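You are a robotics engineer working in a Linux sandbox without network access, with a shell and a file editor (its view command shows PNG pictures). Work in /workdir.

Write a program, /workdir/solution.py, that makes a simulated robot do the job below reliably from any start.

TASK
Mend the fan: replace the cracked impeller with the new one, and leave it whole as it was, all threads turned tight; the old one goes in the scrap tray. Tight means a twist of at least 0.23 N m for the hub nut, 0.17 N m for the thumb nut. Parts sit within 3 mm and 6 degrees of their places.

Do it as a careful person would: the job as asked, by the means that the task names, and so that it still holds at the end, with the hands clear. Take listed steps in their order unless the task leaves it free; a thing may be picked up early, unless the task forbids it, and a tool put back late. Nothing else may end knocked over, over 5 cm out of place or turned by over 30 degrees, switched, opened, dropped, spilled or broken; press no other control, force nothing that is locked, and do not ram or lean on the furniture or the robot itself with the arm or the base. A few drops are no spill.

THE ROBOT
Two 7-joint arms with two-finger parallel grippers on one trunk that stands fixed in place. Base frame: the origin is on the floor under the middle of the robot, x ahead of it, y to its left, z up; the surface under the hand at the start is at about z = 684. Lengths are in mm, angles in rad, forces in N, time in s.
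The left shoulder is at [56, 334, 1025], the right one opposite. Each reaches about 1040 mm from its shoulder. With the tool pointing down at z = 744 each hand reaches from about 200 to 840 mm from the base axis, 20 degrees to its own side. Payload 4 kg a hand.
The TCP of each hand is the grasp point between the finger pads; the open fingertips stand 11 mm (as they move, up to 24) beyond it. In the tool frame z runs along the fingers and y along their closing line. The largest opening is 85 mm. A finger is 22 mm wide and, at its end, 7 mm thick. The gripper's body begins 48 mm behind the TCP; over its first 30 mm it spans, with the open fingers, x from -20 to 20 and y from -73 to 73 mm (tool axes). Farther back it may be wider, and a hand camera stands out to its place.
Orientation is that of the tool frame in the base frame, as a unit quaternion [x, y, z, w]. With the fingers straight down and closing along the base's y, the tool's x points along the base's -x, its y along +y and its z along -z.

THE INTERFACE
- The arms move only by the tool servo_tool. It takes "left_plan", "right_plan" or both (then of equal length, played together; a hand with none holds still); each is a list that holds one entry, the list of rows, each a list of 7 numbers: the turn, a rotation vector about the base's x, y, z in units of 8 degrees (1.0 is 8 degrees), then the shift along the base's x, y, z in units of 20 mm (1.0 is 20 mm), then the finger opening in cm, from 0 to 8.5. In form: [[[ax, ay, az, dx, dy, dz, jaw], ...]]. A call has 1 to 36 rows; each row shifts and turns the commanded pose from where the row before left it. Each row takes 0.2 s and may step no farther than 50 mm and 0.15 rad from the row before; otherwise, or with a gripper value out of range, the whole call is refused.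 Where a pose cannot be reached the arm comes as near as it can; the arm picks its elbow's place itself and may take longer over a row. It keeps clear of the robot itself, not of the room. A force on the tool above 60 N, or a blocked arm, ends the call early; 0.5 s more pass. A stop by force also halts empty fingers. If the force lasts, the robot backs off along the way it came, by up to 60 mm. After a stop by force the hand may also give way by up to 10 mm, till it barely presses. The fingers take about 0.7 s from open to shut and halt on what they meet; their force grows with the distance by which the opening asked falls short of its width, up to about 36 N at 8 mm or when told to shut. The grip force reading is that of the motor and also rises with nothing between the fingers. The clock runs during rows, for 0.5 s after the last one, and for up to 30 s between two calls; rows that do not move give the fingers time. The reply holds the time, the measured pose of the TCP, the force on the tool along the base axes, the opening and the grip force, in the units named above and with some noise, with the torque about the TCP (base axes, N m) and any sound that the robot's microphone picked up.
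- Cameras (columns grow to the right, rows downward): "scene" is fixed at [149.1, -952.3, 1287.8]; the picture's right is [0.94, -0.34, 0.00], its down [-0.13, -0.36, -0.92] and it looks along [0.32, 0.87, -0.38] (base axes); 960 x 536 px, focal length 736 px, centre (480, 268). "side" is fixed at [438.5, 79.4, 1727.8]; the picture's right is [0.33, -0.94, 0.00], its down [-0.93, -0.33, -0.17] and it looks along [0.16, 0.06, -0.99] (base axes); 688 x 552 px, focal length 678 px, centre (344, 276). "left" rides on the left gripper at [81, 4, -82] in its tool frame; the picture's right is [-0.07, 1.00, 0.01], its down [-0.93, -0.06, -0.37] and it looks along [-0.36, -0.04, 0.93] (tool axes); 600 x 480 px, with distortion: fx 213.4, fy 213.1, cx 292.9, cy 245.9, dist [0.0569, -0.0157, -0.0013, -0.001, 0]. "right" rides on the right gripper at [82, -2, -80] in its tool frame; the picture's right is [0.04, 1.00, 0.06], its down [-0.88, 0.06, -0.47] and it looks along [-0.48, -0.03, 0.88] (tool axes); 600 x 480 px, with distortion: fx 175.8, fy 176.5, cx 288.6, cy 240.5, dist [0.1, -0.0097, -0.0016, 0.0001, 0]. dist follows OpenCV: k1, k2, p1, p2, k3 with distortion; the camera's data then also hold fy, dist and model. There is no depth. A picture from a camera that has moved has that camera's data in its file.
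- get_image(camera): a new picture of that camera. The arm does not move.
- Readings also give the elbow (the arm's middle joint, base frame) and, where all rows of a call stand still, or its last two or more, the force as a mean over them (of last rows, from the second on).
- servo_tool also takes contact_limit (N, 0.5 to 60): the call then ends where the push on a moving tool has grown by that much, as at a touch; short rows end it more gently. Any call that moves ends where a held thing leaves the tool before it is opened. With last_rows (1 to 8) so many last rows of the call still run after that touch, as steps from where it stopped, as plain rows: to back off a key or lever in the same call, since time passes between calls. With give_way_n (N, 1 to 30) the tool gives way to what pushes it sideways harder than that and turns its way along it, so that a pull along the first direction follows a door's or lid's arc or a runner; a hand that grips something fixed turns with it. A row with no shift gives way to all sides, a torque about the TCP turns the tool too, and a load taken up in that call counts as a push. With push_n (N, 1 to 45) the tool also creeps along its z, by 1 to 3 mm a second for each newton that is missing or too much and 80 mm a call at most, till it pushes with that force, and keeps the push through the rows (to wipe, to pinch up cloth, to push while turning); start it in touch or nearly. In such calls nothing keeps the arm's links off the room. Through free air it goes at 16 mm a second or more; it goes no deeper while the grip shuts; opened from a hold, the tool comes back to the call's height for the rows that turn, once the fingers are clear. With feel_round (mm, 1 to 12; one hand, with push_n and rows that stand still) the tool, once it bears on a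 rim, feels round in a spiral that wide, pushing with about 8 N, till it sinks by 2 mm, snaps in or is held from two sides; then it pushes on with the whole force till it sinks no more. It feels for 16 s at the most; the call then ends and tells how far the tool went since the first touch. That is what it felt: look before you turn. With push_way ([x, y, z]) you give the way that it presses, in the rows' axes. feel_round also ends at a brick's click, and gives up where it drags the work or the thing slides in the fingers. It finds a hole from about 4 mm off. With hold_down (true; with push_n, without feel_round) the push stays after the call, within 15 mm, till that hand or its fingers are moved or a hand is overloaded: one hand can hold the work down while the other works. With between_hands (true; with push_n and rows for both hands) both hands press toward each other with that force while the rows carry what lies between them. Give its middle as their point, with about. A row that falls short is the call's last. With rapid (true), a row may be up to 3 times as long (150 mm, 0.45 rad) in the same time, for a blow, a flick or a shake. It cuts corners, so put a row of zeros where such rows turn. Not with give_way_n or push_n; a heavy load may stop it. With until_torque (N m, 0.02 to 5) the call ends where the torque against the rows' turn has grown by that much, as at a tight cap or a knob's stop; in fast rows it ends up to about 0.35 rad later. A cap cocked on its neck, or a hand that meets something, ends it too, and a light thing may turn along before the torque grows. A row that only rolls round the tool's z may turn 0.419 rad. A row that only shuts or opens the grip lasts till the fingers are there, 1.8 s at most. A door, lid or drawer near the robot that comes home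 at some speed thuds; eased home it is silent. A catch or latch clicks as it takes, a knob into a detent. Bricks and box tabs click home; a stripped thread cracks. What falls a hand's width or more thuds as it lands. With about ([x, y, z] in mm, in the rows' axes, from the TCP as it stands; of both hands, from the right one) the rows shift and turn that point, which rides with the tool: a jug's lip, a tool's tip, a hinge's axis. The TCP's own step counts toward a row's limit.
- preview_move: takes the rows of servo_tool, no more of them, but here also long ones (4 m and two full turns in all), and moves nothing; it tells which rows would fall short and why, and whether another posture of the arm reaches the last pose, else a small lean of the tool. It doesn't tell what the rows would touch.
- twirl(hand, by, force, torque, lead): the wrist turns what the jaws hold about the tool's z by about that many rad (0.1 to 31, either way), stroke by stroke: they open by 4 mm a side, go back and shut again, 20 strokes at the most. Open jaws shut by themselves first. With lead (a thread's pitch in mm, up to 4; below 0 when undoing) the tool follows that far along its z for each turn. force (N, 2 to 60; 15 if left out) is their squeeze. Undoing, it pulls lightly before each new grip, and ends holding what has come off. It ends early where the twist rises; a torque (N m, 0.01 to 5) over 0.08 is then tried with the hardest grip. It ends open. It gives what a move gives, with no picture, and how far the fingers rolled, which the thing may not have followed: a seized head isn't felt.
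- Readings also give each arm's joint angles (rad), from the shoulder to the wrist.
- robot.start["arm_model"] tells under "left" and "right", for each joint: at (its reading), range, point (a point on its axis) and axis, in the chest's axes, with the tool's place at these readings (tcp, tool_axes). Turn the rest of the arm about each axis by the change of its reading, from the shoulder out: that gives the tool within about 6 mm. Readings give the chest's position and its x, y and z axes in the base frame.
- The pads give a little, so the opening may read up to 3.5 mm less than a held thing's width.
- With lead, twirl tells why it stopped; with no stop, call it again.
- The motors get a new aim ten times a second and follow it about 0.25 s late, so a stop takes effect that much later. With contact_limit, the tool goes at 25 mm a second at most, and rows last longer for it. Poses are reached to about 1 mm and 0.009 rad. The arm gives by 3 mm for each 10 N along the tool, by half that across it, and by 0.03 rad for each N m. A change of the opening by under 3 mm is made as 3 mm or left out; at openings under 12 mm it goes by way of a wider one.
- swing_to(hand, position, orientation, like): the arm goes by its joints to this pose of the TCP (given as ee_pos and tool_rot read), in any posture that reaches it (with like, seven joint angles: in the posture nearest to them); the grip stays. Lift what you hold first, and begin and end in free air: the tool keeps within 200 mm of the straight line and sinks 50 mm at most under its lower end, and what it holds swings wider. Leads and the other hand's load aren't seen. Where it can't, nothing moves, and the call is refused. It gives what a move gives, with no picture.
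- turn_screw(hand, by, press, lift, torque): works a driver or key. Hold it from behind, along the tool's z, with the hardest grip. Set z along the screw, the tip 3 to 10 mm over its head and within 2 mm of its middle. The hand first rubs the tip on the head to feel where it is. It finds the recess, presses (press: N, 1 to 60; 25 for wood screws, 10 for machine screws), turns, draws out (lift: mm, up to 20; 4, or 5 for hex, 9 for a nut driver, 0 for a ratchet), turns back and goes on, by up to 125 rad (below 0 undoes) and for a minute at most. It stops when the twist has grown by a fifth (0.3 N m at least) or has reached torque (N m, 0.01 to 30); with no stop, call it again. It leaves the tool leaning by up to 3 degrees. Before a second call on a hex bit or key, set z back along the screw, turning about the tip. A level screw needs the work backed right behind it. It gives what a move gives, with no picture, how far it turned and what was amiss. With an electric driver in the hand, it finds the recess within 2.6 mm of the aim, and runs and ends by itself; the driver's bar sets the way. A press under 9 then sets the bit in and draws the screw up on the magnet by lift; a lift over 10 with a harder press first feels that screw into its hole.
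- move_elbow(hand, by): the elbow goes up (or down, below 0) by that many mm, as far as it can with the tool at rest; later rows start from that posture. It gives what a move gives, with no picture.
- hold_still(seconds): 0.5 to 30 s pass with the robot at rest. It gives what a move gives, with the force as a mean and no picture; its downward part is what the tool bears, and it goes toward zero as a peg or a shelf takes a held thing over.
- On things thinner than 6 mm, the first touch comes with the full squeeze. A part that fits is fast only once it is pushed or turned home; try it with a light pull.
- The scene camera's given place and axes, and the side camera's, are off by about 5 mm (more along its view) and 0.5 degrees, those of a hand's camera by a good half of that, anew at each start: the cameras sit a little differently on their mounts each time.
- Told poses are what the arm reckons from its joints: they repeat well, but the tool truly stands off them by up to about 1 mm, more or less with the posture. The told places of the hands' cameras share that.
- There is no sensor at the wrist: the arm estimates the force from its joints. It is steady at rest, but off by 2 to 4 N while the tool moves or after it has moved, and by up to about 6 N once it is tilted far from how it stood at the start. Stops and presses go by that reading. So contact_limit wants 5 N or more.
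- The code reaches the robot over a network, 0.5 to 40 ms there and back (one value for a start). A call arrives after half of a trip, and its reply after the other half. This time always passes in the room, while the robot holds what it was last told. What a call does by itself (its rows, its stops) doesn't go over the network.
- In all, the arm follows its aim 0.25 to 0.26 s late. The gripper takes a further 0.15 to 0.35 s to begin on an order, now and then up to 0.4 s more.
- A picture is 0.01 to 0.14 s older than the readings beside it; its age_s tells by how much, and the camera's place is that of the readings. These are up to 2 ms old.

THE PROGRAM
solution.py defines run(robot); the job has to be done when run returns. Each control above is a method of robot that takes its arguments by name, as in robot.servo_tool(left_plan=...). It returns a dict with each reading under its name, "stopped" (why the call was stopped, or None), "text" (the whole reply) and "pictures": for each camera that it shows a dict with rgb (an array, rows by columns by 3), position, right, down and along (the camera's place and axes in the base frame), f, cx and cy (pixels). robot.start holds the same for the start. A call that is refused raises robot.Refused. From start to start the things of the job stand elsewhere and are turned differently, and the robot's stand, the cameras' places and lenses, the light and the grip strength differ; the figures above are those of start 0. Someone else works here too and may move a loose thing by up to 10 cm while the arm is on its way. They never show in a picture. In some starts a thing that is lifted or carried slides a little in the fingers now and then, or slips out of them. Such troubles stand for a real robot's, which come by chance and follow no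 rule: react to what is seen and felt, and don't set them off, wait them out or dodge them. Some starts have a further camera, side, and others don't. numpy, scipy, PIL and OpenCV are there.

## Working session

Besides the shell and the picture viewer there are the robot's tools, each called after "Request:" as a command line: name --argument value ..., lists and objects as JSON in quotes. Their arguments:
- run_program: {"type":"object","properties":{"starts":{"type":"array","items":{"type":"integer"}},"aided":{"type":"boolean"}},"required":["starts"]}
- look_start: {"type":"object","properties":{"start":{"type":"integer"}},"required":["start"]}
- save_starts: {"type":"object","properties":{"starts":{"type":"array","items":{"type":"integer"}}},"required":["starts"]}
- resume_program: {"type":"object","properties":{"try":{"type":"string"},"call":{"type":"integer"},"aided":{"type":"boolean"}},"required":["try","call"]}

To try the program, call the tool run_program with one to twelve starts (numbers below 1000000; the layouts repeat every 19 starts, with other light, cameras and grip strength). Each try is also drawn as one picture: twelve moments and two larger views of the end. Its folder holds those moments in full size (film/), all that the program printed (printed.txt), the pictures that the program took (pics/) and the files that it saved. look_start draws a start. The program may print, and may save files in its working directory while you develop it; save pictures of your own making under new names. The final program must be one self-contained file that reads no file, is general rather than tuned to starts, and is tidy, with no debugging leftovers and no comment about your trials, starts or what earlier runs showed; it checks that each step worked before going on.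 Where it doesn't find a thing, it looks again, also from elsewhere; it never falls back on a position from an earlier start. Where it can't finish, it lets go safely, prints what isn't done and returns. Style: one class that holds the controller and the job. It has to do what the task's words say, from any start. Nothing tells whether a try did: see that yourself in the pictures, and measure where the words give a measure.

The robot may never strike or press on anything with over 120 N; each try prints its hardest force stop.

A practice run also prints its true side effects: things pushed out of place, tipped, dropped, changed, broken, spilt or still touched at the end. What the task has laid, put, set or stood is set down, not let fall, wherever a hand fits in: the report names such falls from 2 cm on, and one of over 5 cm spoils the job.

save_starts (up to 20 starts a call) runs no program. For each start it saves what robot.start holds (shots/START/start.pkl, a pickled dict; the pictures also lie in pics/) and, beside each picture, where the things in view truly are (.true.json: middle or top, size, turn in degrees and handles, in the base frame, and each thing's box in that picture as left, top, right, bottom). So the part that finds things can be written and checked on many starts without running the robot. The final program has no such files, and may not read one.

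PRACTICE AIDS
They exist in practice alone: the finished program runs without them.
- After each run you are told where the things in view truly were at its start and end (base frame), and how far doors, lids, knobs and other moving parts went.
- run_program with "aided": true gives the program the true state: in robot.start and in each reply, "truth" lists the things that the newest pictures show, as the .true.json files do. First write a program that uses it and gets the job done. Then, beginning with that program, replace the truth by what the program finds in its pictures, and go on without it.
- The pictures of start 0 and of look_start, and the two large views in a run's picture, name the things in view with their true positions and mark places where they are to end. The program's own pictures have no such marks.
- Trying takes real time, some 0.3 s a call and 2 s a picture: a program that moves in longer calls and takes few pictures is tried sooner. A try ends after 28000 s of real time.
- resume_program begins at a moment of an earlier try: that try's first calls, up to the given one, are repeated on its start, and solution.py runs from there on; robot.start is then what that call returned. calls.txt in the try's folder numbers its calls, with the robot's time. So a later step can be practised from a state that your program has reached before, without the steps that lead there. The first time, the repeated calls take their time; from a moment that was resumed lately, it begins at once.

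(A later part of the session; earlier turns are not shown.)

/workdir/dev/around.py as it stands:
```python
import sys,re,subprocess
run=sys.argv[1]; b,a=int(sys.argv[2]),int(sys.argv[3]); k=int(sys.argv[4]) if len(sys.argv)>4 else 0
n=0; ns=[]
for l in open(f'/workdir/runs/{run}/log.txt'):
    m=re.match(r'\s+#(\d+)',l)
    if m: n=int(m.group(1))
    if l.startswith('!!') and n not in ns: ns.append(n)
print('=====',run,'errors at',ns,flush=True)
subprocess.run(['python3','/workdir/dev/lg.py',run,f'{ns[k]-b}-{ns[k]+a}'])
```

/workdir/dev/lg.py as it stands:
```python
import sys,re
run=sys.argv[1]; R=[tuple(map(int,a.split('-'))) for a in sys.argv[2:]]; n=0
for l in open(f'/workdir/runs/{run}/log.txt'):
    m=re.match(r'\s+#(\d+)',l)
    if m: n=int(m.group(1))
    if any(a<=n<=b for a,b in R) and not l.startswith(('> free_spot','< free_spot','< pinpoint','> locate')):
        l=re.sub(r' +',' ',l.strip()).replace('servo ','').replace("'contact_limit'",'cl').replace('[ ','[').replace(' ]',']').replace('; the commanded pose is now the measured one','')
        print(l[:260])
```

```bash
cd /workdir; cat src/4_job.py
```

```text
    # ---- handling ----

    def grip_height(self, part, foot):
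        """The height of the TCP that holds a part whose foot is at this height."""
        return foot + part.grip[1] * self.tall + fingertip(part.grip[0] * self.wide)

    def is_gripped(self, part):
        """Whether the fingers are halted by something as wide as a part's boss."""
        width = self.read("width")
        play = 11 if part.fallen else 3
        return width > self.arm.jaw + 2 and abs(width - part.grip[0] * self.wide) < play

    def open_for(self, part):
        """Asks for an opening that just clears a part; the guard leaves a thumb nut little room."""
        tight = part.where == "fan" and part.colour == "brass"
        self.arm.jaw = part.grip[0] * self.wide + (6.5 if tight else 11)

    def straddle(self, part, yaw):
        """Brings the open fingers down on both sides of a part's boss."""
        pos = at_height(part.pos, self.grip_height(part, part.pos[2]))
        hover = pos + up((part.height - part.grip[1]) * self.tall + 5)
        self.open_for(part)
        self.travel(hover, yaw)
        self.settle(hover, yaw, 0.5)
        require(not self.touch(pos[2]), f"the fingers landed on top of the {part.name}")

    def take_hold(self, part):
        if self.set_jaw(0.0) < 10 and part.where == "fan":
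            self.note_fall(part, part.pos)
        require(self.is_gripped(part), f"the fingers missed the {part.name}")
        self.note_hold(part)

    def note_hold(self, part):
        """Notes how a part sits between the fingers that have just shut on it."""
        tcp, yaw = self.read("ee_pos"), self.tool_yaw()
        part.offset = np.array([(part.pos - tcp) @ heading(yaw), 0.0, part.pos[2] - tcp[2]])
        part.turn = part.yaw - yaw
        self.held = part

    def note_fall(self, part, pos):
        part.pos, part.where, part.fallen = at_height(pos, self.table), "table", True

    def lever(self, yaw):
        """The way from the TCP to the foot of the held part, at this yaw of the tool."""
        return Rotation.from_euler("z", yaw).apply(self.held.offset)

    def foot(self):
        return self.read("ee_pos") + self.lever(self.tool_yaw())

    def stroke(self, turn, lead, **options):
        """Turns the held part while pulling or pushing it lightly; tells how far it rose."""
        start = self.read("ee_pos")[2]
        self.move(at_height(self.arm.aim, start + lead), self.arm.yaw + turn, **options)
        return self.read("ee_pos")[2] - start

    def wring(self, lead):
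        """Works an impeller along a tight shaft by twisting it to and fro."""
        self.adopt_pose()
        for turn in (0.8, -1.6, 0.8):
            self.stroke(turn, lead)

    def lift(self):
        """Draws the held part straight up, off the table or clear of its pins."""
        part = self.held
        on_pins = apart(self.foot(), self.fan) < 80 * self.wide
        top = self.table + (part.perch * self.tall + 5 if on_pins else 12)
        for _ in range(8):
            stuck = self.move(at_height(self.arm.aim, max(top, self.foot()[2]) - part.offset[2]),
                              step=3.0, contact_limit=12)
            if not (stuck and on_pins and self.is_gripped(part)):
                break
            self.adopt_pose()
            if "impeller" in part.name:
                self.wring(6.0)
        require(self.is_gripped(part) and self.foot()[2] > top - 3,
                f"the {part.name} did not come up")
        part.where = "hand"

    def grasp(self, part):
        self.straddle(part, self.clear_yaw(part.pos))
        self.take_hold(part)

    def pick(self, part):
        if part.where == "table":
            self.locate(part)
        self.grasp(part)
        self.lift()

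    def let_go(self, where):
        """Opens the fingers from the held part, which stands by now, and rises clear of it."""
        part = self.held
        part.pos, part.yaw, part.where = self.foot(), self.tool_yaw() + part.turn, where
        self.held = None
        self.open_for(part)
        self.move(at_height(self.arm.aim, self.read("ee_pos")[2]), rest=3)
        self.move(self.arm.aim + up(20), step=10.0)

    def set_down(self, spot, yaw=None):
        """Stands the held part on a spot, by touch."""
        part = self.held
        self.carry(spot, self.clear_yaw(spot) if yaw is None else yaw)
        touched = self.touch(spot[2] - part.offset[2] - 7) and self.is_gripped(part)
        require(touched and self.foot()[2] < spot[2] + 12, f"the {part.name} found no footing")
        self.let_go("table")
        part.pos[2] = spot[2]

    def fetch(self, part, arm):
        """Gets a part into an arm's grip; if need be the other arm first sets it within reach."""
        if part.where == "table" and self.leeway(arm, part.pos) >= 0:
            self.use(arm)
            self.pick(part)
            if self.arm is not arm:
                self.set_down(self.free_spot(part, self.arms))
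        else:
            self.use(self.worker if part.where == "fan" else self.arm_for(part.pos))
            spot = None if self.arm is arm else self.checked_spot(part, self.arms)
            self.pick(part)
            if self.arm is not arm:
                self.set_down(spot)
        if not self.held:
            self.use(arm)
            self.pick(part)
        require(self.arm is arm, f"the {part.name} is out of the {arm.name} arm's reach")

    def jiggle(self, pos, attempt):
        """Rubs the held part lightly round a position, so that its holes can find their pins."""
        angles = np.linspace(0, 6 * np.pi, 31)
        reach = np.interp(angles, [0, 3, 12, angles[-1]], [0, 1, 1, 0.6]) * (1.4 + 0.35 * attempt)
        loops = heading(angles + 2.4 * attempt) * reach[:, None]
        self.follow(at_height(pos, self.read("ee_pos")[2] - 1.7) + loops,
                    0.014 * reach * np.sin(angles * 2 / 3))

    def insert(self, yaw, rest):
        """Lowers the held part onto its pins till its foot is at the height of rest."""
        part = self.held
        perch = self.table + part.perch * self.tall
        hover = at_height(part.home, perch + 5) - self.lever(yaw)
        self.carry(part.home, yaw)
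        if not self.touch(hover[2]):
            self.settle(hover, yaw)
        for attempt in range(7):
            self.touch(rest - part.offset[2] - 6)
            require(self.is_gripped(part), f"the {part.name} left the fingers")
            foot = self.foot()[2]
            if part is self.new and rest + 0.7 < foot < perch - 5:
                self.wring(-4.5)
                if self.foot()[2] < foot - 1.5:
                    continue
            if foot < rest + min(4.5, (perch - rest) / 2.2):
                return
            self.move(yaw=yaw)
            self.jiggle(hover, attempt)
            self.adopt_pose()
        raise RuntimeError(f"the {part.name} did not go onto its seat")

    # ---- fallen nuts ----

    def is_upright(self, nut):
        """Feels a nut's height and the width of its top, which is a dome or a broad head."""
        if nut.oblong:
            return False
        top = self.feel_height(nut.pos + up(19), 12)
        if top > self.table + nut.height * self.tall + 2.2:
            return False
        self.open_for(nut)
        self.move(rest=2)
        self.touch(top - 1.7 + fingertip(18.0))
        self.set_jaw(16.0 * self.wide)
        broad = self.is_gripped(nut)
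        self.open_for(nut)
        self.move(rest=2)
        self.rise_to(self.arm.aim[2] + 20)
        return broad != (nut is self.hub_nut)

    def drag_out(self, nut, spot):
        """Moves a fallen nut as it lies to a spot, where its axis points at the shoulder."""
        easy = self.easy_yaw(nut.pos)
        yaws = easy + wrap(nut.yaw - easy, np.pi) + np.array([0.0, -np.pi / 2, np.pi / 2])
        nut.where = "hand"
        room = np.min([self.room(nut.pos + side * 27 * heading(yaws + np.pi / 2))
                       for side in (1, -1)], 0)
        nut.where = "table"
        best = np.argmax(np.minimum(room, 12) - abs(yaws - yaws[0]) - abs(yaws - easy) / 2)
        self.arm.jaw = np.clip(26 + room[best], 30, 55)
        grip = nut.pos + up(3 + fingertip(nut.grip[0]))
        self.travel(grip + up(26), yaws[best])
        self.touch(grip[2])
        require(self.set_jaw(0.0) > 8, f"the fingers missed the fallen {nut.name}")
        self.note_hold(nut)
        self.lift()
        easy = self.easy_yaw(spot)
        self.set_down(spot, easy + wrap(-nut.turn, np.pi))

    def tip_over(self, nut):
        """Turns a fallen nut onto its next face, by leaning the hand from one side to the other."""
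        easy = self.easy_yaw(nut.pos)
        yaw = easy + nut.oblong * wrap(nut.yaw - easy, np.pi)

        def stance(pitch, height):
            return nut.pos + up(height) - pointing_down(yaw, pitch) @ up(fingertip(nut.grip[0]) - 3)

        self.arm.jaw = 44.0
        self.travel(stance(-0.45, 35), yaw)
        self.pitch_to(-0.45)
        self.touch(stance(-0.45, 8.5)[2])
        require(self.set_jaw(0.0) > 8, f"the fingers missed the fallen {nut.name}")
        self.move(stance(0.9, 40), step=10.0)
        self.pitch_to(0.9)
        self.touch(stance(0.9, 5)[2])
        self.set_jaw(36.0)
        self.move(self.arm.aim + up(45), step=10.0)
        self.pitch_to(0.0)

    def stand_up(self, part):
        """Finds a part that has fallen and, if it is a nut, gets it back on its foot."""
        for _ in range(9):
            self.locate(part)
            if not part.thread or self.is_upright(part):
                part.fallen = False
                return
            part.where = "hand"
            spot = self.free_spot(part, [self.arm], berth=170)
            part.where = "table"
            if apart(spot, part.pos) > 40:
                self.drag_out(part, spot)
            else:
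                self.tip_over(part)
        raise RuntimeError(f"the {part.name} does not stand up")

    # ---- threads ----

    def reckon_rise(self, nut):
        """Places a nut on its thread by its turns, but no lower than the fingers can follow it."""
        least, most = nut.fenced * self.tall, (nut.thread - nut.seat) * self.tall
        nut.pos = nut.home + up(np.clip(nut.wound / (2 * np.pi) * PITCH, least, most))

    def wind_back(self, nut, twist):
        """Opens the fingers from a nut on its thread and turns the wrist for the next stroke."""
        self.reckon_rise(nut)
        axis = at_height(nut.pos, self.grip_height(nut, nut.pos[2]))
        self.held = None
        self.open_for(nut)
        self.move(axis, rest=1)
        self.settle(axis, self.easy_yaw(axis) + twist, 0.9)

    def reach_for(self, nut):
        """Straddles a nut on its thread with the fingers across the line of the studs."""
        self.reckon_rise(nut)
        near = self.easy_yaw(nut.home) - 1.1
        self.straddle(nut, near + wrap(self.fan_yaw - near, np.pi))

    def unscrew(self, nut):
        """Turns a nut, stroke by stroke, till it follows a light pull."""
        self.reach_for(nut)
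        for _ in range(18):
            self.wind_back(nut, -HALF_STROKE)
            self.take_hold(nut)
            rise = self.stroke(2 * HALF_STROKE, 4.0 if nut.wound > 0 else 1.0)
            nut.wound += 2 * HALF_STROKE
            if rise > 2.6:
                return
        raise RuntimeError(f"the {nut.name} does not come off")

    def start_thread(self, nut):
        """Sets a nut on its pin and turns it till it withstands a light pull."""
        self.fetch(nut, nut.arm)
        yaw = self.easy_yaw(nut.home)
        self.insert(yaw, self.table + nut.thread * self.tall)
        for attempt in range(4):
            self.move(yaw=yaw + HALF_STROKE)
            self.stroke(-2 * HALF_STROKE, -3.0, until_torque=0.4)
            if self.stroke(0.0, 4.0, rest=1) < 2.0:
                nut.where = "fan"
                nut.wound -= 2 * HALF_STROKE
                return
            self.touch(self.arm.aim[2] - 10)
            self.jiggle(nut.home - self.lever(self.arm.yaw), attempt)
            self.touch(self.arm.aim[2] - 10)
        raise RuntimeError(f"the thread of the {nut.name} does not take")

    def screw_on(self, nut):
        """Runs a nut down with a light grip, tightens it and feels whether it is on its seat."""
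        if nut.where == "fan":
            self.use(nut.arm)
            self.reach_for(nut)
        else:
            self.start_thread(nut)
        while nut.wound > HALF_STROKE:
            nut.wound -= HALF_STROKE
            self.wind_back(nut, HALF_STROKE)
            self.set_jaw(nut.grip[0] * self.wide - 2.5)
            self.stroke(-2 * HALF_STROKE, -PITCH, until_torque=0.3)
            nut.wound -= HALF_STROKE
        self.wind_back(nut, 0.0)
        for _ in range(10):
            self.reply = self.robot.twirl(hand=self.arm.name, by=6.0, force=20, torque=nut.torque,
                                          lead=PITCH)
            self.adopt_pose()
            tight = "rose to the torque" in (self.reply["stopped"] or "")
            self.wind_back(nut, 0.0)
            if tight:
                break
        require(tight, f"the {nut.name} does not get tight")
        top = nut.home + up(nut.height * self.tall)
        if self.feel_height(top, 9) > top[2] + 2:
            self.unscrew(nut)
            self.lift()
            raise RuntimeError(f"the {nut.name} jammed short of its seat")

    # ---- the job ----

    def pull_loose(self, disc):
        """Pulls the disc out of its catches; a stretched arm has to lean its hand to do so."""
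        width = disc.grip[0] * self.wide
        for pitch, elbow, twist in PULLING_POSTURES:
            yaw = self.easy_yaw(disc.pos)
            tip = disc.pos + up(disc.grip[1] * self.tall + 5 * np.sin(pitch))
            self.arm.jaw = width + 11
            self.travel(tip + up(fingertip(width) + 20), yaw)
            self.pitch_to(pitch)
            self.shift_elbow(elbow)
            yaw += twist * np.sign((self.read("elbow") - tip) @ heading(yaw + np.pi / 2))
            pos = tip - pointing_down(yaw, pitch) @ [-10 * np.sin(pitch), 0.0, fingertip(width)]
            self.settle(pos + up(22), yaw, 0.5)
            require(not self.touch(pos[2]), "the fingers landed on top of the knob")
            self.take_hold(disc)
            self.move(self.arm.aim + up(28 if pitch else 18), step=2.0, contact_limit=50)
            loose = self.foot()[2] > disc.pos[2] + 10 and self.is_gripped(disc)
            if loose and not pitch:
                return
            if loose:
                self.touch(pos[2] - 2, 5)
            self.let_go("fan")
            self.shift_elbow(-elbow)
            self.pitch_to(0.0)
            disc.pos = disc.home
            if loose:
                return self.grasp(disc)
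        raise RuntimeError("the front disc does not come loose")

    def take_off(self, part):
        """Takes a part off the fan and stands it on the table."""
        if part.where == "fan":
            self.use(part.arm)
            spot = self.checked_spot(part, [part.arm])
            if part is self.disc:
                self.pull_loose(part)
            elif part.thread:
                self.unscrew(part)
            else:
                self.grasp(part)
            self.lift()
            self.set_down(spot)

    def scrap(self, part):
        """Stands a part in the middle of the scrap tray and looks that the tray is round it."""
        self.use(self.arm_for(self.tray.pos))
        self.locate(self.tray)
        self.fetch(part, self.arm_for(self.tray.pos))
        require(self.leeway(self.arm, self.tray.pos) > -8, "the tray is out of reach")
        self.set_down(self.tray.pos + up(self.tray.floor * self.tall))
        view = self.look_at(part.pos, 200, 70)
        ring = self.outline([(part.radius + 7, 10, 1)], part.pos, self.wide)[0]
        part.pos[2] = self.table
        require(np.mean(self.sample(view, self.colour_map(view, "red"), ring)[0] > 0.2) > 0.8,
                f"the {part.name} is not in the tray")

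    def put_on(self, part):
        """Sets a part on its seat in the fan, turned as the fan is."""
        self.take_off(part)
        self.fetch(part, self.worker)
        easy = self.easy_yaw(part.home)
        period = 2 * np.pi / (part.marks[0] if part is self.new else 1)
        self.insert(easy + wrap(self.fan_yaw - part.turn - easy, period),
                    part.home[2] + (4 if part is self.disc else 0))
        self.let_go("fan")
        if part is self.disc:
            self.press_home(part)

    def press_home(self, disc):
        """Presses on the disc's knob till it snaps in and is as low as it was found."""
        knob = disc.home + up(disc.height * self.tall)
        self.feel_height(knob, 12)
        for force in (28, 50):
            self.touch(knob[2] + fingertip(0.0) - 26, force)
            self.move(self.above(self.arm.aim, knob[2] + fingertip(0.0) + 12), step=10.0)
            if "snap" in self.last_sound:
                break
        require("snap" in self.last_sound and self.feel_height(knob, 12) < knob[2] + 1.5,
                "the front disc does not go home")

    def recover(self):
        """Leaves the hand empty and clear after a step that went wrong, and notes what fell."""
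        part = self.held
        self.move(self.read("ee_pos"))
        if part and part.where == "hand" and self.is_gripped(part):
            self.lift()
            self.set_down(self.free_spot(part, [self.arm]))
            return
        if part and part.where == "hand" and apart(self.foot(), part.home) < 6:
            part.pos, part.where = part.home, "fan"
        elif part and part.where != "fan":
            self.note_fall(part, self.foot())
        self.held = None
        self.set_jaw(min(float(self.read("width")) + 6.5, 85.0))
        self.move(self.above(self.arm.aim, self.arm.aim[2] + 30), step=10.0)
        self.pitch_to(0.0)

    def run(self):
        steps = [("find the fan and its parts", self.take_stock),
                 ("take the front disc off", self.take_off, self.disc),
                 ("find the thumb nuts", self.measure_studs)]
        steps += [(f"take the {part.name} off", self.take_off, part)
                  for part in (*self.thumb_nuts, self.guard, self.hub_nut)]
        steps += [("put the cracked impeller in the tray", self.scrap, self.old)]
        steps += [(f"fit the {part.name}", self.screw_on if part.thread else self.put_on, part)
                  for part in (self.new, self.hub_nut, self.guard, *self.thumb_nuts, self.disc)]
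        self.work_through(steps)

    def attempt(self, name, action, *arguments):
        """Carries out an action; if it goes wrong, frees the hand. Tells whether it worked."""
        try:
            for part in self.parts:
                if part.fallen and action != self.withdraw:
                    self.stand_up(part)
            action(*arguments)
            return True
        except (RuntimeError, self.robot.Refused) as trouble:
            print(f"Trouble when trying to {name}: {trouble}")
        for _ in range(3):
            try:
                self.recover()
                break
            except (RuntimeError, self.robot.Refused) as trouble:
                print(f"Trouble when freeing the hand: {trouble}")
        return False

    def work_through(self, steps):
        while steps and any(self.attempt(*steps[0]) for _ in range(TRIES)):
            steps = steps[1:]
        if self.table is not None:
            self.attempt("draw the hands back", self.withdraw)
        if steps:
            print("Not done:", "; ".join(step[0] for step in steps))
        else:
            print("The fan is mended.")


def run(robot):
    FanRepair(robot).run()
```

```bash
cd /workdir; cat dev/tail.py dev/x_all.py build.py dev/ed.py dev/off.py; python3 dev/around.py 026_start42 40 5
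```

```text
# ======== development only ========
import pickle as _pk, re as _re, time as _time, traceback as _tb, base64 as _b64, zlib as _zl
np.set_printoptions(suppress=True, precision=1, linewidth=220)
_LOG = open("log.txt", "w")
def _log(*a):
    print(*a, file=_LOG, flush=True)
class _Robot:
    def __init__(s, r, n0=0):
        s.r = r; s.start = r.start; s.Refused = r.Refused; s.n = n0; s.job = None; s.truth = []
    def __getattr__(s, name):
        def call(**k):
            try:
                o = getattr(s.r, name)(**k)
            finally:
                s.n += 1
            J = s.job; h = J.arm.name
            if name == "get_image":
                s.truth = [t for t in o.get("truth") or [] if "centre" in t]
                return o
            extra = [l for l in o["text"].split("\n") if not l.startswith(("left_", "right_", "chest", "time_s", "left joints allow", "right joints allow", "stops so far"))]
            extra = _re.sub(r"stopped in row \d+ \(\w+ hand\): the force on the tool changed[^|]*", "TOUCH", "|".join(extra))
            R = Rotation.from_quat(o[h + "_tool_rot"]).as_matrix()
            opt = {a: b for a, b in k.items() if not a.endswith("_plan") and a not in ("hand", "like", "orientation")}
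            _log("      #%d %.0fs" % (s.n, o["time_s"]), h[0], name[:5], np.array(o[h + "_ee_pos"]), "yaw %.1f" % np.degrees(np.arctan2(-R[0, 1], R[1, 1])), "F", np.array(o[h + "_ft_force"]), "Mz", o[h + "_moment"][2], "w", o[h + "_width"], o[h + "_gripper_force"], "j7", o[h + "_joint angles"][6], opt or "", extra)
            if "heard" in o["text"]: _log("  HEARD", {a: b for a, b in o.items() if not a.startswith(("left", "right", "chest", "text", "truth", "pictures"))}, o["text"].partition("heard:")[2][:80].split("\n")[0])
            now = {}
            for t in o.get("truth") or []:
                if "centre" in t: now.setdefault(t["name"], []).append(t)
            if J.held is not None:
                ts = [t for n in now for t in now[n] if J.held.name in n]
                if ts and J.arm.pitch == 0:
                    old = J.reply; J.reply = o; f = J.foot(); J.reply = old
                    t = min(ts, key=lambda t: apart(t["centre"], f))
                    _log("          HELD", J.held.name, [*t["centre"][:2], t["foot_top_z"][0]] - f, "tilt", t["tilt"])
            return o
        return call
def _short(v):
    if isinstance(v, Record): return getattr(v, "name", "view")
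    if isinstance(v, (list, tuple)): return "[" + ",".join(_short(x) for x in v) + "]"
    if isinstance(v, (float, np.floating)): return "%.3f" % v
    return str(v)
def _wrap(name):
    f = getattr(FanRepair, name)
    def g(s, *a, **k):
        _log(">", name, _short(a), k or "", "#%d" % s.robot.n)
        if name in _SAVE:
            _pk.dump({x: y for x, y in s.__dict__.items() if x not in ("robot", "reply", "places")}, open("state_%03d.pkl" % s.robot.n, "wb"))
        try:
            r = f(s, *a, **k)
        except Exception as e:
            _log("!!", name, repr(e)); raise
        if r is not None: _log("<", name, _short(r))
        for p in a:
            if isinstance(p, Record) and hasattr(p, "where") and name in _CMP and p.pos is not None:
                ts = [t for t in s.robot.truth if p.name in t["name"]]
                if ts:
                    t = min(ts, key=lambda t: apart(t["centre"], p.pos))
                    _log("  CMP", p.name, p.pos, "err", p.pos - [*t["centre"][:2], t["foot_top_z"][0]], "yaw %.1f" % np.degrees(p.yaw), t["yaw"], "tilt", t["tilt"])
        return r
    setattr(FanRepair, name, g)
_SAVE = ("take_off", "put_on", "screw_on", "scrap", "measure_studs", "press_home")
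_CMP = ("pinpoint",)
for _n in "find_fan feel_height take_stock free_spot locate take_off put_on pull_loose pinpoint pick set_down insert unscrew start_thread screw_on measure_studs recover scrap press_home checked_spot jiggle wring stand_up tip_over drag_out is_upright trim_camera look_round".split():
    if hasattr(FanRepair, _n): _wrap(_n)
_VIEWS = open("views.pkl", "wb")
_look = FanRepair.look
def _look2(s):
    v = _look(s)
    d = dict(hand=v.arm.name, png=cv2.imencode(".png", np.ascontiguousarray(v.lens["rgb"]))[1].tobytes(), lens={a: b for a, b in v.lens.items() if a != "rgb"}, jaw=v.jaw, tcp=v.tcp, tool=v.tool, trim=v.arm.trim.copy(), truth=s.robot.truth, table=s.table, wide=s.wide, tall=s.tall, held=s.held and s.held.name)
    _pk.dump((s.robot.n, d), _VIEWS); _VIEWS.flush()
    _log("      #%d PIC" % s.robot.n)
    return v
FanRepair.look = _look2
_vote = FanRepair.vote
def _vote2(s, views, colour, rings, centre, half, cell):
    r = _vote(s, views, colour, rings, centre, half, cell)
    if cell != 5.0: _log("  vote", colour, r[0], "%.2f" % r[1])
    return r
FanRepair.vote = _vote2
def _dev(robot, body, n0=0, state=None):
    r = _Robot(robot, n0); J = FanRepair(r); r.job = J
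    if state:
        J.__dict__.update(_pk.loads(_zl.decompress(_b64.b64decode(state))))
        J.places = grid([520.0, 0.0, J.table], 600, CELL)[50:-50]
    try:
        body(J)
    except Exception:
        _log(_tb.format_exc()); print(_tb.format_exc()[-600:])
    _log("END table", J.table, "wide", J.wide, "tall", J.tall, "fan", J.fan, "trim", [a.trim.round(2).tolist() for a in J.arms])
def run(robot):
    _dev(robot, lambda J: J.run())
import sys,glob
src=''.join(open(f).read() for f in sorted(glob.glob('/workdir/src/*.py')))
if len(sys.argv)>1:
    src+=open('/workdir/dev/tail.py').read()+'\n'+open(sys.argv[1]).read()
if len(sys.argv)>2:
    import base64,zlib
    src+='\n_STATE=%r\n_N0=%d\n'%(base64.b64encode(zlib.compress(open(sys.argv[2],'rb').read())),int(sys.argv[2].split('_')[-1][:-4]))
open('/workdir/solution.py','w').write(src)
compile(src,'solution.py','exec')
def sub(p,a,b):
    import glob
    p=glob.glob('/workdir/src/%s*.py'%p)[0] if len(str(p))==1 else p
    t=open(p).read(); assert t.count(a)==1,(t.count(a),a); open(p,'w').write(t.replace(a,b))

def between(p,a,b,new):
    import glob
    p=glob.glob('/workdir/src/%s*.py'%p)[0]; t=open(p).read(); assert t.count(a)==1,a
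    i=t.index(a); j=t.index(b,i+1); open(p,'w').write(t[:i]+new+t[j:])
"""offline access to recorded views"""
import sys,glob,pickle,time,os; sys.path.insert(0,'/workdir/dev'); sys.path.insert(0,'/workdir')
from truth import truth,start
from mont import mont
exec(''.join(open(f).read() for f in sorted(glob.glob('/workdir/src/*.py'))))
np.set_printoptions(suppress=True,precision=2,linewidth=200)
def load(run):
    J=FanRepair(Record(start=start(0))); f=open(f'/workdir/runs/{run}/views.pkl','rb'); D={}
    while True:
        try: o=pickle.load(f)
        except Exception: break
        if isinstance(o,dict):
            fs=[x for x in sorted(glob.glob(f'/workdir/runs/{run}/pics/*.png')) if '/000_' not in x]
            for (n,d),x in zip(o.items(),fs): d['rgb']=cv2.imread(x)[:,:,::-1]; D[n]=d
        else:
            o[1]['rgb']=cv2.imdecode(np.frombuffer(o[1]['png'],np.uint8),1); D[o[0]]=o[1]
    V={}
    for n,d in D.items():
        h=d['hand']; J.arm=[a for a in J.arms if a.name==h][0]
        J.reply={h+'_width':d['jaw'],h+'_ee_pos':d['tcp'],h+'_tool_rot':Rotation.from_matrix(d['tool']).as_quat()}
        V[n]=J.new_view(dict(d['lens'],rgb=d['rgb'])); V[n].d=d; V[n].n=n; J.arm.trim=d['trim']
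    J.table,J.wide,J.tall=d['table'],d['wide'],d['tall']
    return J,V
def bgr(v): return v.rgb.clip(0,255).astype(np.uint8)[:,:,::-1].copy()
def dots(im,px,col=(0,0,255),k=1):
    for p in px.reshape(-1,2): cv2.circle(im,tuple(np.round(((p+.5)*k-.5)*16).astype(int).tolist()),16,col,-1,cv2.LINE_AA,4)
    return im
def ortho(J,v,c,half,cell):
    u=J.pixels(v,grid(c,half,cell)).astype(np.float32)
    return cv2.remap(bgr(v),u[...,0],u[...,1],cv2.INTER_CUBIC)
===== 026_start42 errors at [84, 98, 113, 130, 143]
#44 83s l [478.2 -0.6 838.5] yaw 107.5 F [0.6 1.4 -1.7] Mz -0.11 w 0.0 61.3 j7 0.522
< feel_height 802.937
vote blue [437.2 123. 802.9] 0.75
> take_off [front disc] #44
> checked_spot [front disc,[left]] #44
> look_round [[636. 228. 802.9]] #44
#45 86s l [478.4 -1. 991.5] yaw 107.5 F [0. 1.2 0.] Mz 0.0 w 0.0 61.0 j7 0.539
#46 89s l [556.3 244.7 997.] yaw 170.0 F [0.5 1.5 0.3] Mz -0.04 w 0.0 61.4 j7 0.066
#47 92s l [555.6 246. 996.8] yaw 170.0 F [0.9 1.4 -0.2] Mz -0.07 w 85.3 0.0 j7 0.07
#48 PIC
vote blue [434.2 123. 802.9] 0.64
< look_round view
< checked_spot [636. 228. 802.9]
> pull_loose [front disc] #48
#49 94s l [636.8 2.4 992.2] yaw 150.5 F [-0.6 1.6 0.8] Mz -0.15 w 40.3 0.1 j7 0.012
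#50 95s l [636.5 2.7 981.] yaw 150.6 F [-0.8 1.6 -0.5] Mz -0.15 w 40.3 0.0 j7 0.012
#51 96s l [636.5 2.8 980.4] yaw 150.6 F [-0.2 1.2 -0.5] Mz -0.14 w 40.3 0.1 j7 0.014
#52 97s l [639.4 3.1 981.8] yaw 150.6 F [-0.5 1.5 -0.7] Mz -0.22 w 40.3 0.2 j7 0.016
#53 98s l [638.8 4.2 981.8] yaw 150.6 F [0.2 0.9 -0.4] Mz -0.09 w 40.3 0.1 j7 0.016
#54 99s l [638.6 2.9 982.1] yaw 150.6 F [0.2 1.2 -0.5] Mz -0.15 w 40.3 0.0 j7 0.014
#55 100s l [638.6 3.1 982.] yaw 150.6 F [0. 1.2 -0.4] Mz -0.02 w 40.3 0.1 j7 0.016
#56 102s l [638.7 4. 959.6] yaw 150.6 F [-0.6 0.7 -0.6] Mz -0.03 w 40.3 0.1 j7 0.019 {cl: 6.0}
#57 104s l [638.6 3.8 959.8] yaw 150.6 F [-0.8 0.5 -0.1] Mz -0.1 w 28.7 81.9 j7 0.019
#58 106s l [638.7 3.8 959.8] yaw 150.6 F [-1.3 0.9 -15.2] Mz -0.11 w 28.7 81.2 j7 0.017 {cl: 50}
HELD front disc [0. -0.6 0.6] tilt 0
#59 107s l [638.6 3.8 959.3] yaw 150.6 F [-1. 0. -0.2] Mz -0.14 w 40.3 0.1 j7 0.017
#60 108s l [638.4 3.6 978.7] yaw 150.6 F [-1.4 1.1 0.3] Mz -0.15 w 40.3 0.0 j7 0.016
#61 109s l [638.4 3.6 978.8] yaw 150.6 F [-1.3 1.1 0.3] Mz -0.15 w 40.3 0.0 j7 0.016
#62 110s l [638.1 3.7 992.1] yaw 150.6 F [-1. 0.6 -1.3] Mz -0.04 w 40.3 0.1 j7 0.014
#63 111s l [639.3 3.5 992.4] yaw 150.6 F [-1.6 0.9 -0.7] Mz -0.09 w 40.3 0.1 j7 0.014
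#64 111s l [638.8 3.4 984.1] yaw 150.6 F [0.1 0.2 0.4] Mz 0.07 w 40.3 0.1 j7 0.016
#65 114s l [639.3 3.2 983.8] yaw 150.5 F [1.3 -0.2 -0.1] Mz -0.19 w 40.3 0.0 j7 0.07
#66 115s l [631.1 8.3 983.8] yaw 150.5 F [1.1 -0.2 -0.2] Mz -0.18 w 40.3 0.1 j7 0.07
#67 118s l [630.6 8.1 962.9] yaw 150.5 F [0.8 -0.6 -0.1] Mz -0.1 w 40.3 0.0 j7 0.073 {cl: 6.0}
#68 119s l [630.5 8.1 963.] yaw 150.5 F [0.6 -0.4 0.1] Mz -0.12 w 29.3 82.2 j7 0.073
#69 122s l [630.8 8. 963.3] yaw 150.6 F [4.8 -3.3 -25.6] Mz -0.09 w 29.3 81.5 j7 0.066 {cl: 50}
#70 124s l [633.7 7.2 972.6] yaw 150.5 F [0.4 -0.2 3.5] Mz -0.08 w 40.9 1.2 j7 0.065 heard: pop
HEARD {'stopped': None, 'time_s': 123.9, 'heard': 'pop'} pop
#71 125s l [631.3 8.2 984.8] yaw 150.6 F [0.8 0.2 -1.4] Mz -0.24 w 40.3 0.1 j7 0.061
#72 128s l [630.9 8.2 983.8] yaw 150.6 F [-0.7 1.8 0.2] Mz -0.03 w 40.3 0.1 j7 0.024
#73 129s l [631. 8.1 991.6] yaw 150.6 F [0.6 1.5 0.] Mz -0.21 w 40.3 0.1 j7 0.023
#74 129s l [639. 3.7 991.5] yaw 150.6 F [1. 1.2 0.8] Mz -0.04 w 40.3 0.1 j7 0.019
#75 130s l [638.4 3.8 983.5] yaw 150.6 F [0.6 1. 0.5] Mz -0.12 w 40.3 0.1 j7 0.021
#76 134s l [638.6 3.6 983.6] yaw 150.9 F [0.4 -0.5 -1.2] Mz -0.27 w 40.3 0.1 j7 0.061
#77 139s l move_ [638.6 3.4 983.2] yaw 150.9 F [2.2 -1.2 -1.4] Mz -0.27 w 40.3 0.0 j7 1.222 {'by': -150} left hand out of reach, approached as far as the arm can: row 1
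#78 140s l [628.1 6.2 984.1] yaw 168.0 F [1.6 0.1 -0.1] Mz -0.24 w 40.3 0.0 j7 0.709
#79 141s l [626.1 4.8 983.4] yaw 167.8 F [1.6 -0.6 -0.4] Mz -0.23 w 40.3 0.1 j7 0.709
#80 142s l [627.8 5.6 983.7] yaw 167.8 F [1.3 -0.9 -0.2] Mz -0.21 w 40.3 0.1 j7 0.71
#81 143s l [627.7 5.7 983.8] yaw 167.8 F [1.3 -1. -0.7] Mz -0.29 w 40.3 0.0 j7 0.73
#82 144s l [626.8 6.1 983.9] yaw 167.8 F [1.5 -0.8 -1.] Mz -0.29 w 40.3 0.1 j7 0.71
#83 146s l [627.8 6.8 972.9] yaw 167.8 F [2.6 -0.2 0.7] Mz -0.16 w 40.3 0.3 j7 0.742 {cl: 6.0} TOUCH
#84 148s l [627.9 6.3 972.8] yaw 167.9 F [2.6 -0.6 0.] Mz -0.06 w 40.3 0.2 j7 0.754 {cl: 6.0} TOUCH
!! pull_loose RuntimeError('the fingers landed on top of the knob')
!! take_off RuntimeError('the fingers landed on top of the knob')
> recover [] #84
#85 148s l [627. 6.8 973.2] yaw 167.8 F [2.7 -1.2 0.3] Mz 0.02 w 40.3 0.0 j7 0.74
#86 149s l [628. 6.1 972.8] yaw 167.8 F [2.5 -0.5 0.] Mz -0.01 w 46.4 0.0 j7 0.738
#87 150s l [627.4 6.6 1003.3] yaw 167.8 F [1.6 -0.1 -1.3] Mz -0.17 w 46.4 0.0 j7 0.665
#88 154s l [627.9 6.8 1002.] yaw 167.9 F [0.8 0.8 0.] Mz -0.16 w 46.4 0.1 j7 -0.024
> take_off [front disc] #88
> checked_spot [front disc,[left]] #88
> look_round [[636. 228. 802.9]] #88
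#89 156s l [557.2 247.7 997.] yaw 169.8 F [0.1 0.9 -0.7] Mz -0.24 w 46.4 0.1 j7 0.689
```

```bash
cd /workdir; grep -n -A26 "> pull_loose" runs/022_start42/log.txt | cut -c1-170 | head -40; python3 dev/around.py 026_start113 22 8; python3 dev/around.py 026_start94 30 12
```

```text
63:> pull_loose [front disc]  #47
64-      #48 91s l servo [389.2  20.6 992.5] yaw 135.9 F [-0.1  0.8  0.2] Mz -0.2 w 41.2 0.1 j7 0.003  
65-      #49 93s l servo [638.5   4.7 991.9] yaw 150.3 F [-1.5  0.8  0.5] Mz -0.05 w 41.2 0.1 j7 0.016  
66-      #50 94s l servo [638.2   4.8 980.9] yaw 150.5 F [0.5 0.1 0.3] Mz -0.17 w 41.2 0.0 j7 0.017  
67-      #51 95s l servo [638.1   4.8 980.7] yaw 150.3 F [ 0.5 -0.2 -0.2] Mz -0.02 w 41.2 0.0 j7 0.014  
68-      #52 95s l servo [638.6   3.5 980.9] yaw 150.3 F [ 0.7  0.5 -0.3] Mz -0.2 w 41.2 0.1 j7 0.014  
69-      #53 98s l servo [638.8   3.7 960.4] yaw 150.3 F [ 0.1  1.2 -0.8] Mz -0.06 w 41.2 0.0 j7 0.014 {'contact_limit': 6.0} 
70-      #54 100s l servo [638.7   3.6 960.7] yaw 150.9 F [ 0.2  1.8 -0.6] Mz -0.04 w 28.7 81.5 j7 0.005  
71-      #55 102s l servo [638.8   3.5 960.7] yaw 150.9 F [ -2.1   2.8 -15.1] Mz -0.05 w 28.7 81.7 j7 0.005 {'contact_limit': 50} 
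72-          HELD front disc [ 0.1 -0.5  0.7] tilt 0
73-      #56 103s l servo [638.1   3.8 961.6] yaw 150.9 F [ 0.1  1.1 -0.9] Mz -0.12 w 40.3 0.0 j7 0.005  
74-      #57 104s l servo [638.    3.9 982.1] yaw 150.9 F [ 0.6  1.3 -1.1] Mz -0.04 w 40.3 0.2 j7 0.003  
75-      #58 105s l servo [638.1   3.9 981.9] yaw 150.9 F [ 0.8  0.7 -0.7] Mz -0.2 w 40.3 0.1 j7 0.005  
76-      #59 106s l servo [637.9   3.6 990.9] yaw 150.9 F [ 0.3  0.4 -0.9] Mz -0.16 w 40.3 0.1 j7 0.005  
77-      #60 106s l servo [639.    3.4 991.1] yaw 150.5 F [ 0.5  0.4 -0.9] Mz -0.03 w 40.3 0.1 j7 0.014  
78-      #61 107s l servo [638.7   3.4 982.8] yaw 150.5 F [ 0.3  0.  -0.1] Mz -0.1 w 40.3 0.1 j7 0.014  
79-      #62 110s l servo [639.1   3.5 982.3] yaw 150.4 F [ 0.7 -0.8 -1.9] Mz 0.04 w 40.3 0.0 j7 0.056  
80-      #63 111s l servo [631.2   8.  984.3] yaw 150.4 F [ 1.8 -1.9 -2.2] Mz -0.09 w 40.3 0.0 j7 0.056  
81-      #64 112s l servo [630.2   7.5 983.8] yaw 150.9 F [ 1.5 -1.  -1. ] Mz -0.19 w 40.3 0.1 j7 0.04  
82-      #65 113s l servo [630.7   8.4 983.8] yaw 150.4 F [ 1.9 -0.6 -1.2] Mz -0.21 w 40.3 0.1 j7 0.056  
83-      #66 116s l servo [630.9   8.4 961.2] yaw 150.4 F [1.2 0.5 0.4] Mz -0.24 w 40.3 0.0 j7 0.059 {'contact_limit': 6.0} 
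84-      #67 117s l servo [630.7   8.3 961.5] yaw 150.4 F [0.8 0.1 1. ] Mz -0.24 w 29.3 81.7 j7 0.059  
85-      #68 120s l servo [630.7   7.9 961.9] yaw 150.3 F [  9.   -4.8 -25.3] Mz -0.22 w 29.3 82.0 j7 0.052 {'contact_limit': 50} 
86-      #69 122s l servo [631.    8.3 962.3] yaw 150.4 F [ 0.7 -0.3 -0.5] Mz -0.15 w 40.3 0.0 j7 0.059  heard: pop
87-  HEARD {'stopped': None, 'time_s': 121.6, 'heard': 'pop'}  pop
88-      #70 122s l servo [630.9   8.8 981.6] yaw 150.4 F [ 1.4 -0.6 -1.2] Mz -0.36 w 40.3 0.1 j7 0.056  
89-      #71 126s l servo [631.2   8.5 981.1] yaw 150.5 F [ 1.1  2.6 -0.3] Mz -0.07 w 40.3 0.1 j7 0.021  
===== 026_start113 errors at [533, 547, 561, 575, 589]
#511 991s r [467.3 -63.8 747.3] yaw 86.6 F [-0.4 -0.8 1.4] Mz 0.12 w 27.9 0.1 j7 -1.609
#512 994s r [467.9 -63.9 747.4] yaw -146.5 F [-0.1 -0.9 0.8] Mz 0.03 w 27.9 0.0 j7 -0.066
#513 1006s r twirl [467.8 -63.8 746.4] yaw -157.7 F [0. -0.1 1.3] Mz 0.09 w 32.3 0.0 j7 -0.199 {'by': 6.0, 'force': 20, 'torque': 0.27, 'lead': 1.1} fingers rolled: 0.14|strokes: 2|stopped: the twist at the wrist rose to the torque asked for
#514 1007s r [467.9 -63.6 747.5] yaw -157.7 F [0.7 -0.5 0.3] Mz 0.08 w 28.4 0.1 j7 -0.199
#515 1008s r [467.7 -63.3 747.3] yaw -146.8 F [-0.8 0. -0.5] Mz -0.06 w 28.4 0.0 j7 -0.068
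> feel_height [[467.9 -63.5 731.7],9] #515
#516 1008s r [467.8 -63.7 788.6] yaw -146.9 F [0. -1.4 -0.8] Mz 0.19 w 28.4 0.1 j7 -0.065
#517 1009s r [468.1 -63.5 788.6] yaw -146.9 F [0. -1.4 -0.6] Mz 0.2 w 28.4 0.0 j7 -0.065
#518 1010s r [468.3 -63.2 764.7] yaw -146.9 F [0. -1.2 1.7] Mz 0.22 w 28.4 0.1 j7 -0.068
#519 1011s r [468. -63.2 764.3] yaw -146.9 F [-0.6 -1.5 1.4] Mz 0.29 w 0.0 58.5 j7 -0.068
#520 1013s r [467.9 -63.5 756.] yaw -146.9 F [0.5 -1.3 1.7] Mz -0.02 w 0.0 58.4 j7 -0.068 {cl: 6.0} TOUCH
#521 1014s r [467.8 -63.5 756.] yaw -146.9 F [0.9 -1.2 1.7] Mz 0.13 w 0.0 58.3 j7 -0.07 {cl: 6.0} TOUCH
#522 1015s r [467.4 -63.8 767.7] yaw -146.9 F [0. -0.2 -0.5] Mz -0.09 w 0.0 58.7 j7 -0.068
< feel_height 732.037
> put_on [front disc] #522
> take_off [front disc] #522
> pick [front disc] #522
> look_round [[275.4 -119.7 656.9]] #522
#523 1016s r [467.5 -63.8 788.7] yaw -146.9 F [0.5 0. -0.5] Mz -0.01 w 0.0 58.3 j7 -0.065
#524 1018s r [234.3 -151.3 852.2] yaw -135.8 F [0.8 -0.8 -0.2] Mz -0.01 w 0.0 58.4 j7 -0.127
#525 1019s r [234.7 -151.6 852.1] yaw -135.7 F [0.6 -0.7 -0.2] Mz 0.0 w 85.1 0.1 j7 -0.122
#526 PIC
vote white [275.4 -119.7 656.9] 0.99
< look_round view
> pinpoint [front disc,[275.4 -119.7 656.9]] #526
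#527 1020s r [234.8 -151.6 817.5] yaw -135.7 F [0.2 -0.9 1.5] Mz 0.12 w 85.1 0.0 j7 -0.173
#528 1021s r [234.7 -151.9 818.6] yaw -135.7 F [0.2 -1.1 0.7] Mz 0.02 w 85.1 0.1 j7 -0.173
#529 PIC
vote white [275.4 -119.7 656.9] 0.99
#530 1023s r [361.1 -276.3 772.2] yaw -124.5 F [1.1 -1.9 -0.2] Mz 0.05 w 85.1 0.0 j7 0.443
#531 1025s r [362.1 -277.1 772.3] yaw -124.5 F [0.3 -0.9 -0.2] Mz -0.06 w 85.1 0.1 j7 0.445
#532 PIC
#533 1030s r [230.3 -181.5 772.3] yaw -124.5 F [0. -1.8 1.6] Mz 0.2 w 85.1 0.0 j7 -1.412 right hand out of reach, approached as far as the arm can: row 5 (row 5: joint 4 at its end (1 is at the shoulder); short by 24.0 mm and 0.0 rad)
!! pinpoint RuntimeError("a pose is out of the right arm's reach")
!! locate RuntimeError("a pose is out of the right arm's reach")
!! pick RuntimeError("a pose is out of the right arm's reach")
!! put_on RuntimeError("a pose is out of the right arm's reach")
> recover [] #533
#534 1031s r [230.6 -181.6 772.2] yaw -124.5 F [0.1 -1.7 1.7] Mz 0.21 w 85.1 0.0 j7 -1.408
#535 1032s r [230.6 -181.6 772.2] yaw -124.5 F [0. -1.8 1.7] Mz 0.21 w 85.1 0.0 j7 -1.408
#536 1033s r [230.4 -181.4 802.2] yaw -124.5 F [0.5 0.5 -0.7] Mz 0.09 w 85.1 0.0 j7 -1.333
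#537 1034s r [230.1 -181.6 802.1] yaw -124.5 F [0.2 0.5 -0.9] Mz 0.09 w 85.1 0.0 j7 -1.333
> put_on [front disc] #537
> take_off [front disc] #537
> pick [front disc] #537
> look_round [[275.5 -119.6 656.9]] #537
#538 1035s r [234.8 -151.3 851.9] yaw -135.4 F [-0.8 -0.9 0.1] Mz 0.13 w 85.1 0.0 j7 -1.386
#539 1036s r [235.3 -151.4 852.1] yaw -135.4 F [-0.8 -1.1 -0.2] Mz 0.06 w 85.1 0.0 j7 -1.381
#540 PIC
vote white [275.5 -119.6 656.9] 0.99
< look_round view
> pinpoint [front disc,[275.5 -119.6 656.9]] #540
#541 1037s r [234.5 -151.3 818.5] yaw -135.4 F [-0.5 -0.7 1.] Mz 0.08 w 85.1 0.0 j7 -1.463
===== 026_start94 errors at [252]
#222 438s r [460.1 -130.6 749.9] yaw 1.1 F [1.9 -0.5 -7.9] Mz -0.27 w 23.2 35.5 j7 1.775
HELD hub nut [-0.7 0.6 -0.6] tilt 0
#223 439s r [459.6 -129.9 750.] yaw 1.1 F [1.6 0.1 0.3] Mz -0.02 w 34.0 0.0 j7 1.777
#224 444s r [459.9 -129.7 749.8] yaw 51.3 F [1.7 1.1 1.] Mz -0.06 w 34.0 0.0 j7 -1.854
#225 445s r [459.8 -129.6 749.8] yaw 51.8 F [2.3 1.2 0.9] Mz -0.26 w 23.2 35.8 j7 -1.847
#226 450s r [459.4 -129.6 754.1] yaw 1.1 F [1.2 2.4 0.5] Mz -0.14 w 23.2 35.8 j7 1.787
HELD hub nut [-0.9 0.6 -1.3] tilt 0
#227 451s r [459.7 -129.5 758.1] yaw 1.1 F [1.1 1.8 0.6] Mz -0.27 w 23.2 35.7 j7 1.792 {cl: 12}
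HELD hub nut [-1.2 0.5 -1.3] tilt 0
> set_down [[304. -136. 657.1]] #227
#228 452s r [459.9 -129.4 770.3] yaw 1.1 F [2.2 1.7 0.1] Mz -0.22 w 23.2 35.2 j7 1.812
HELD hub nut [-0.4 0.4 -1.5] tilt 0
#229 454s r [303.7 -136.5 696.5] yaw 1.1 F [1.7 0.9 -0.9] Mz -0.24 w 23.2 35.9 j7 1.019
HELD hub nut [-1.2 0.5 -1.7] tilt 0
#230 457s r [304.3 -135.5 696.6] yaw -119.0 F [2. 1.1 0.8] Mz -0.04 w 23.2 36.3 j7 -0.405
HELD hub nut [0.5 0.1 -1.8] tilt 0
#231 459s r [304.2 -136.1 684.5] yaw -118.7 F [1.7 -0.2 1.] Mz -0.15 w 23.2 35.6 j7 -0.403 {cl: 6.0} TOUCH
HELD hub nut [0.6 0.7 -1.7] tilt 0
#232 460s r [304.7 -135.9 684.5] yaw -118.7 F [1.4 1.1 0.6] Mz -0.15 w 23.2 36.1 j7 -0.403 {cl: 6.0} TOUCH
HELD hub nut [0.1 0.5 -1.7] tilt 0
#233 462s r [303.9 -136.6 684.5] yaw -118.7 F [1.9 0.9 0.8] Mz -0.12 w 33.6 0.0 j7 -0.403
#234 463s r [304.3 -136.3 705.2] yaw -118.7 F [0.5 1.9 2.7] Mz -0.18 w 33.6 0.0 j7 -0.391
> scrap [cracked impeller] #234
> look_round [[347.5 -422.7 657.1]] #234
#235 464s r [304.6 -136.3 735.5] yaw -118.7 F [1.4 1.2 1.4] Mz -0.15 w 33.6 0.1 j7 -0.349
#236 466s r [316.5 -416.2 851.] yaw 161.8 F [1.8 0.6 0.7] Mz 0.02 w 33.6 0.1 j7 -0.166
#237 468s r [316.5 -416.3 851.1] yaw 161.9 F [2.1 0.7 1.1] Mz -0.02 w 85.2 0.0 j7 -0.176
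#238 PIC
vote white [355.9 73.4 657.1] 0.56
vote white [355.9 73.4 657.1] 0.56
vote grey [546.1 -352.5 657.1] 0.38
vote grey [546.1 -352.5 657.1] 0.38
vote brass [432.5 -308.8 657.1] 0.96
vote brass [311.7 -76.2 657.1] 0.95
vote red [303.4 -135.5 657.1] 0.92
vote blue [445.8 -28.6 657.1] 0.00
vote blue [394.8 -27.1 657.1] 0.02
< look_round view
> pinpoint [scrap tray,[347.5 -422.7 657.1]] #238
#239 469s r [300.7 -410.5 817.] yaw 161.9 F [1.8 1.4 1.4] Mz -0.25 w 85.2 0.1 j7 -0.253
#240 470s r [300.5 -410.7 817.3] yaw 161.9 F [2.2 1.3 1.3] Mz -0.22 w 85.2 0.0 j7 -0.253
#241 PIC
CMP scrap tray [343.5 -426.7 657.1] err [-1.5 -0.7 0.1] yaw 0.0 -40.0 tilt 0
> pick [cracked impeller] #241
#242 473s r [460.1 -131.5 771.] yaw -153.7 F [0.9 -0.2 1.9] Mz 0.11 w 41.2 0.1 j7 -0.389
#243 473s r [459.6 -131. 747.7] yaw -153.7 F [1.9 1.1 0.8] Mz -0.2 w 41.2 0.1 j7 -0.408
#244 475s r [460.5 -130.8 747.] yaw -153.7 F [2.4 1.5 0.5] Mz -0.23 w 41.2 0.1 j7 -0.41
#245 476s r [459.6 -130. 746.9] yaw -153.7 F [1.9 1.9 1.2] Mz -0.07 w 41.2 0.0 j7 -0.412
#246 478s r [459.4 -130.5 735.2] yaw -153.7 F [2.2 -0.5 1.] Mz -0.16 w 41.2 0.0 j7 -0.421 {cl: 6.0}
#247 479s r [459.4 -130.4 735.4] yaw -153.1 F [2.6 -0.5 2.4] Mz -0.12 w 29.2 36.3 j7 -0.414
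#248 481s r [459.8 -130. 751.3] yaw -153.1 F [1.4 1.8 -0.7] Mz -0.02 w 29.2 36.1 j7 -0.4 {cl: 12} TOUCH
HELD cracked impeller [-0.2 -0.2 0.2] tilt 0
> wring [6.000] #248
#249 483s r [459.9 -130.5 756.9] yaw -107.6 F [1. 1.4 -1.1] Mz -0.27 w 29.2 35.6 j7 0.202
HELD cracked impeller [1. 0.1 -0.4] tilt 1
#250 486s r [459.2 -129.6 762.8] yaw 160.8 F [2. 1.6 -0.8] Mz -0.12 w 29.2 35.8 j7 -0.958
HELD cracked impeller [-0.6 -0.2 -0.3] tilt 0
#251 487s r [459.4 -130.3 766.2] yaw -153.6 F [1.4 1.5 0.2] Mz -0.31 w 29.2 35.8 j7 -0.38
HELD cracked impeller [0.2 0.1 -0.7] tilt 0
#252 488s r [459.2 -130.2 768.1] yaw -153.8 F [2.1 1.7 -0.1] Mz -0.25 w 29.2 35.8 j7 -0.38 {cl: 12}
HELD cracked impeller [0.4 -0. -0.6] tilt 0
!! pick RuntimeError('the cracked impeller did not come up')
!! scrap RuntimeError('the cracked impeller did not come up')
> recover [] #252
#253 489s r [459. -130. 765.2] yaw -153.2 F [1.5 1.4 -0.6] Mz -0.27 w 29.2 35.5 j7 -0.375
HELD cracked impeller [0.6 -0.2 -0.7] tilt 1
#254 490s r [459.2 -130.2 765.2] yaw -153.1 F [1.8 1.1 -0.6] Mz -0.28 w 36.0 0.1 j7 -0.375
#255 491s r [458.7 -129.8 795.2] yaw -153.2 F [1.8 0.1 0.3] Mz -0.14 w 36.0 0.1 j7 -0.368
#256 492s r [458.7 -130.1 795.2] yaw -153.2 F [1.2 1.1 -0.2] Mz -0.06 w 36.0 0.1 j7 -0.358
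> scrap [cracked impeller] #256
> look_round [[343.5 -426.7 657.1]] #256
#257 494s r [312.1 -420. 850.5] yaw 161.0 F [2.1 1. 1.9] Mz -0.14 w 36.0 0.1 j7 -0.129
#258 496s r [312.8 -419.5 851.] yaw 161.0 F [1.7 1.1 1.2] Mz -0.11 w 85.2 0.1 j7 -0.134
#259 PIC
vote white [355.9 73.4 657.1] 0.59
vote white [355.9 73.4 657.1] 0.59
vote grey [546.1 -352.5 657.1] 0.37
vote grey [546.1 -352.5 657.1] 0.37
vote brass [432.5 -308.8 657.1] 0.96
vote brass [311.7 -76.2 657.1] 0.94
vote red [303.4 -135.5 657.1] 0.92
vote blue [445.8 -28.6 657.1] 0.00
vote blue [403.8 -40.6 657.1] 0.02
< look_round view
> pinpoint [scrap tray,[343.5 -426.7 657.1]] #259
#260 497s r [297.4 -414.4 817.1] yaw 161.0 F [1.2 1.6 1.2] Mz -0.27 w 85.2 0.1 j7 -0.195
#261 498s r [297. -414.1 817.3] yaw 161.0 F [0.7 1.9 1.3] Mz -0.25 w 85.2 0.0 j7 -0.197
#262 PIC
CMP scrap tray [343.5 -426.7 657.1] err [-1.5 -0.7 0.1] yaw 0.0 -40.0 tilt 0
> pick [cracked impeller] #262
#263 501s r [459.8 -131.1 771.2] yaw -153.8 F [-0.1 0.1 0.8] Mz -0.1 w 40.4 0.0 j7 -0.34
#264 503s r [459.9 -129.9 747.5] yaw -153.8 F [1.3 1.8 0.5] Mz -0.08 w 40.4 0.0 j7 -0.358
```

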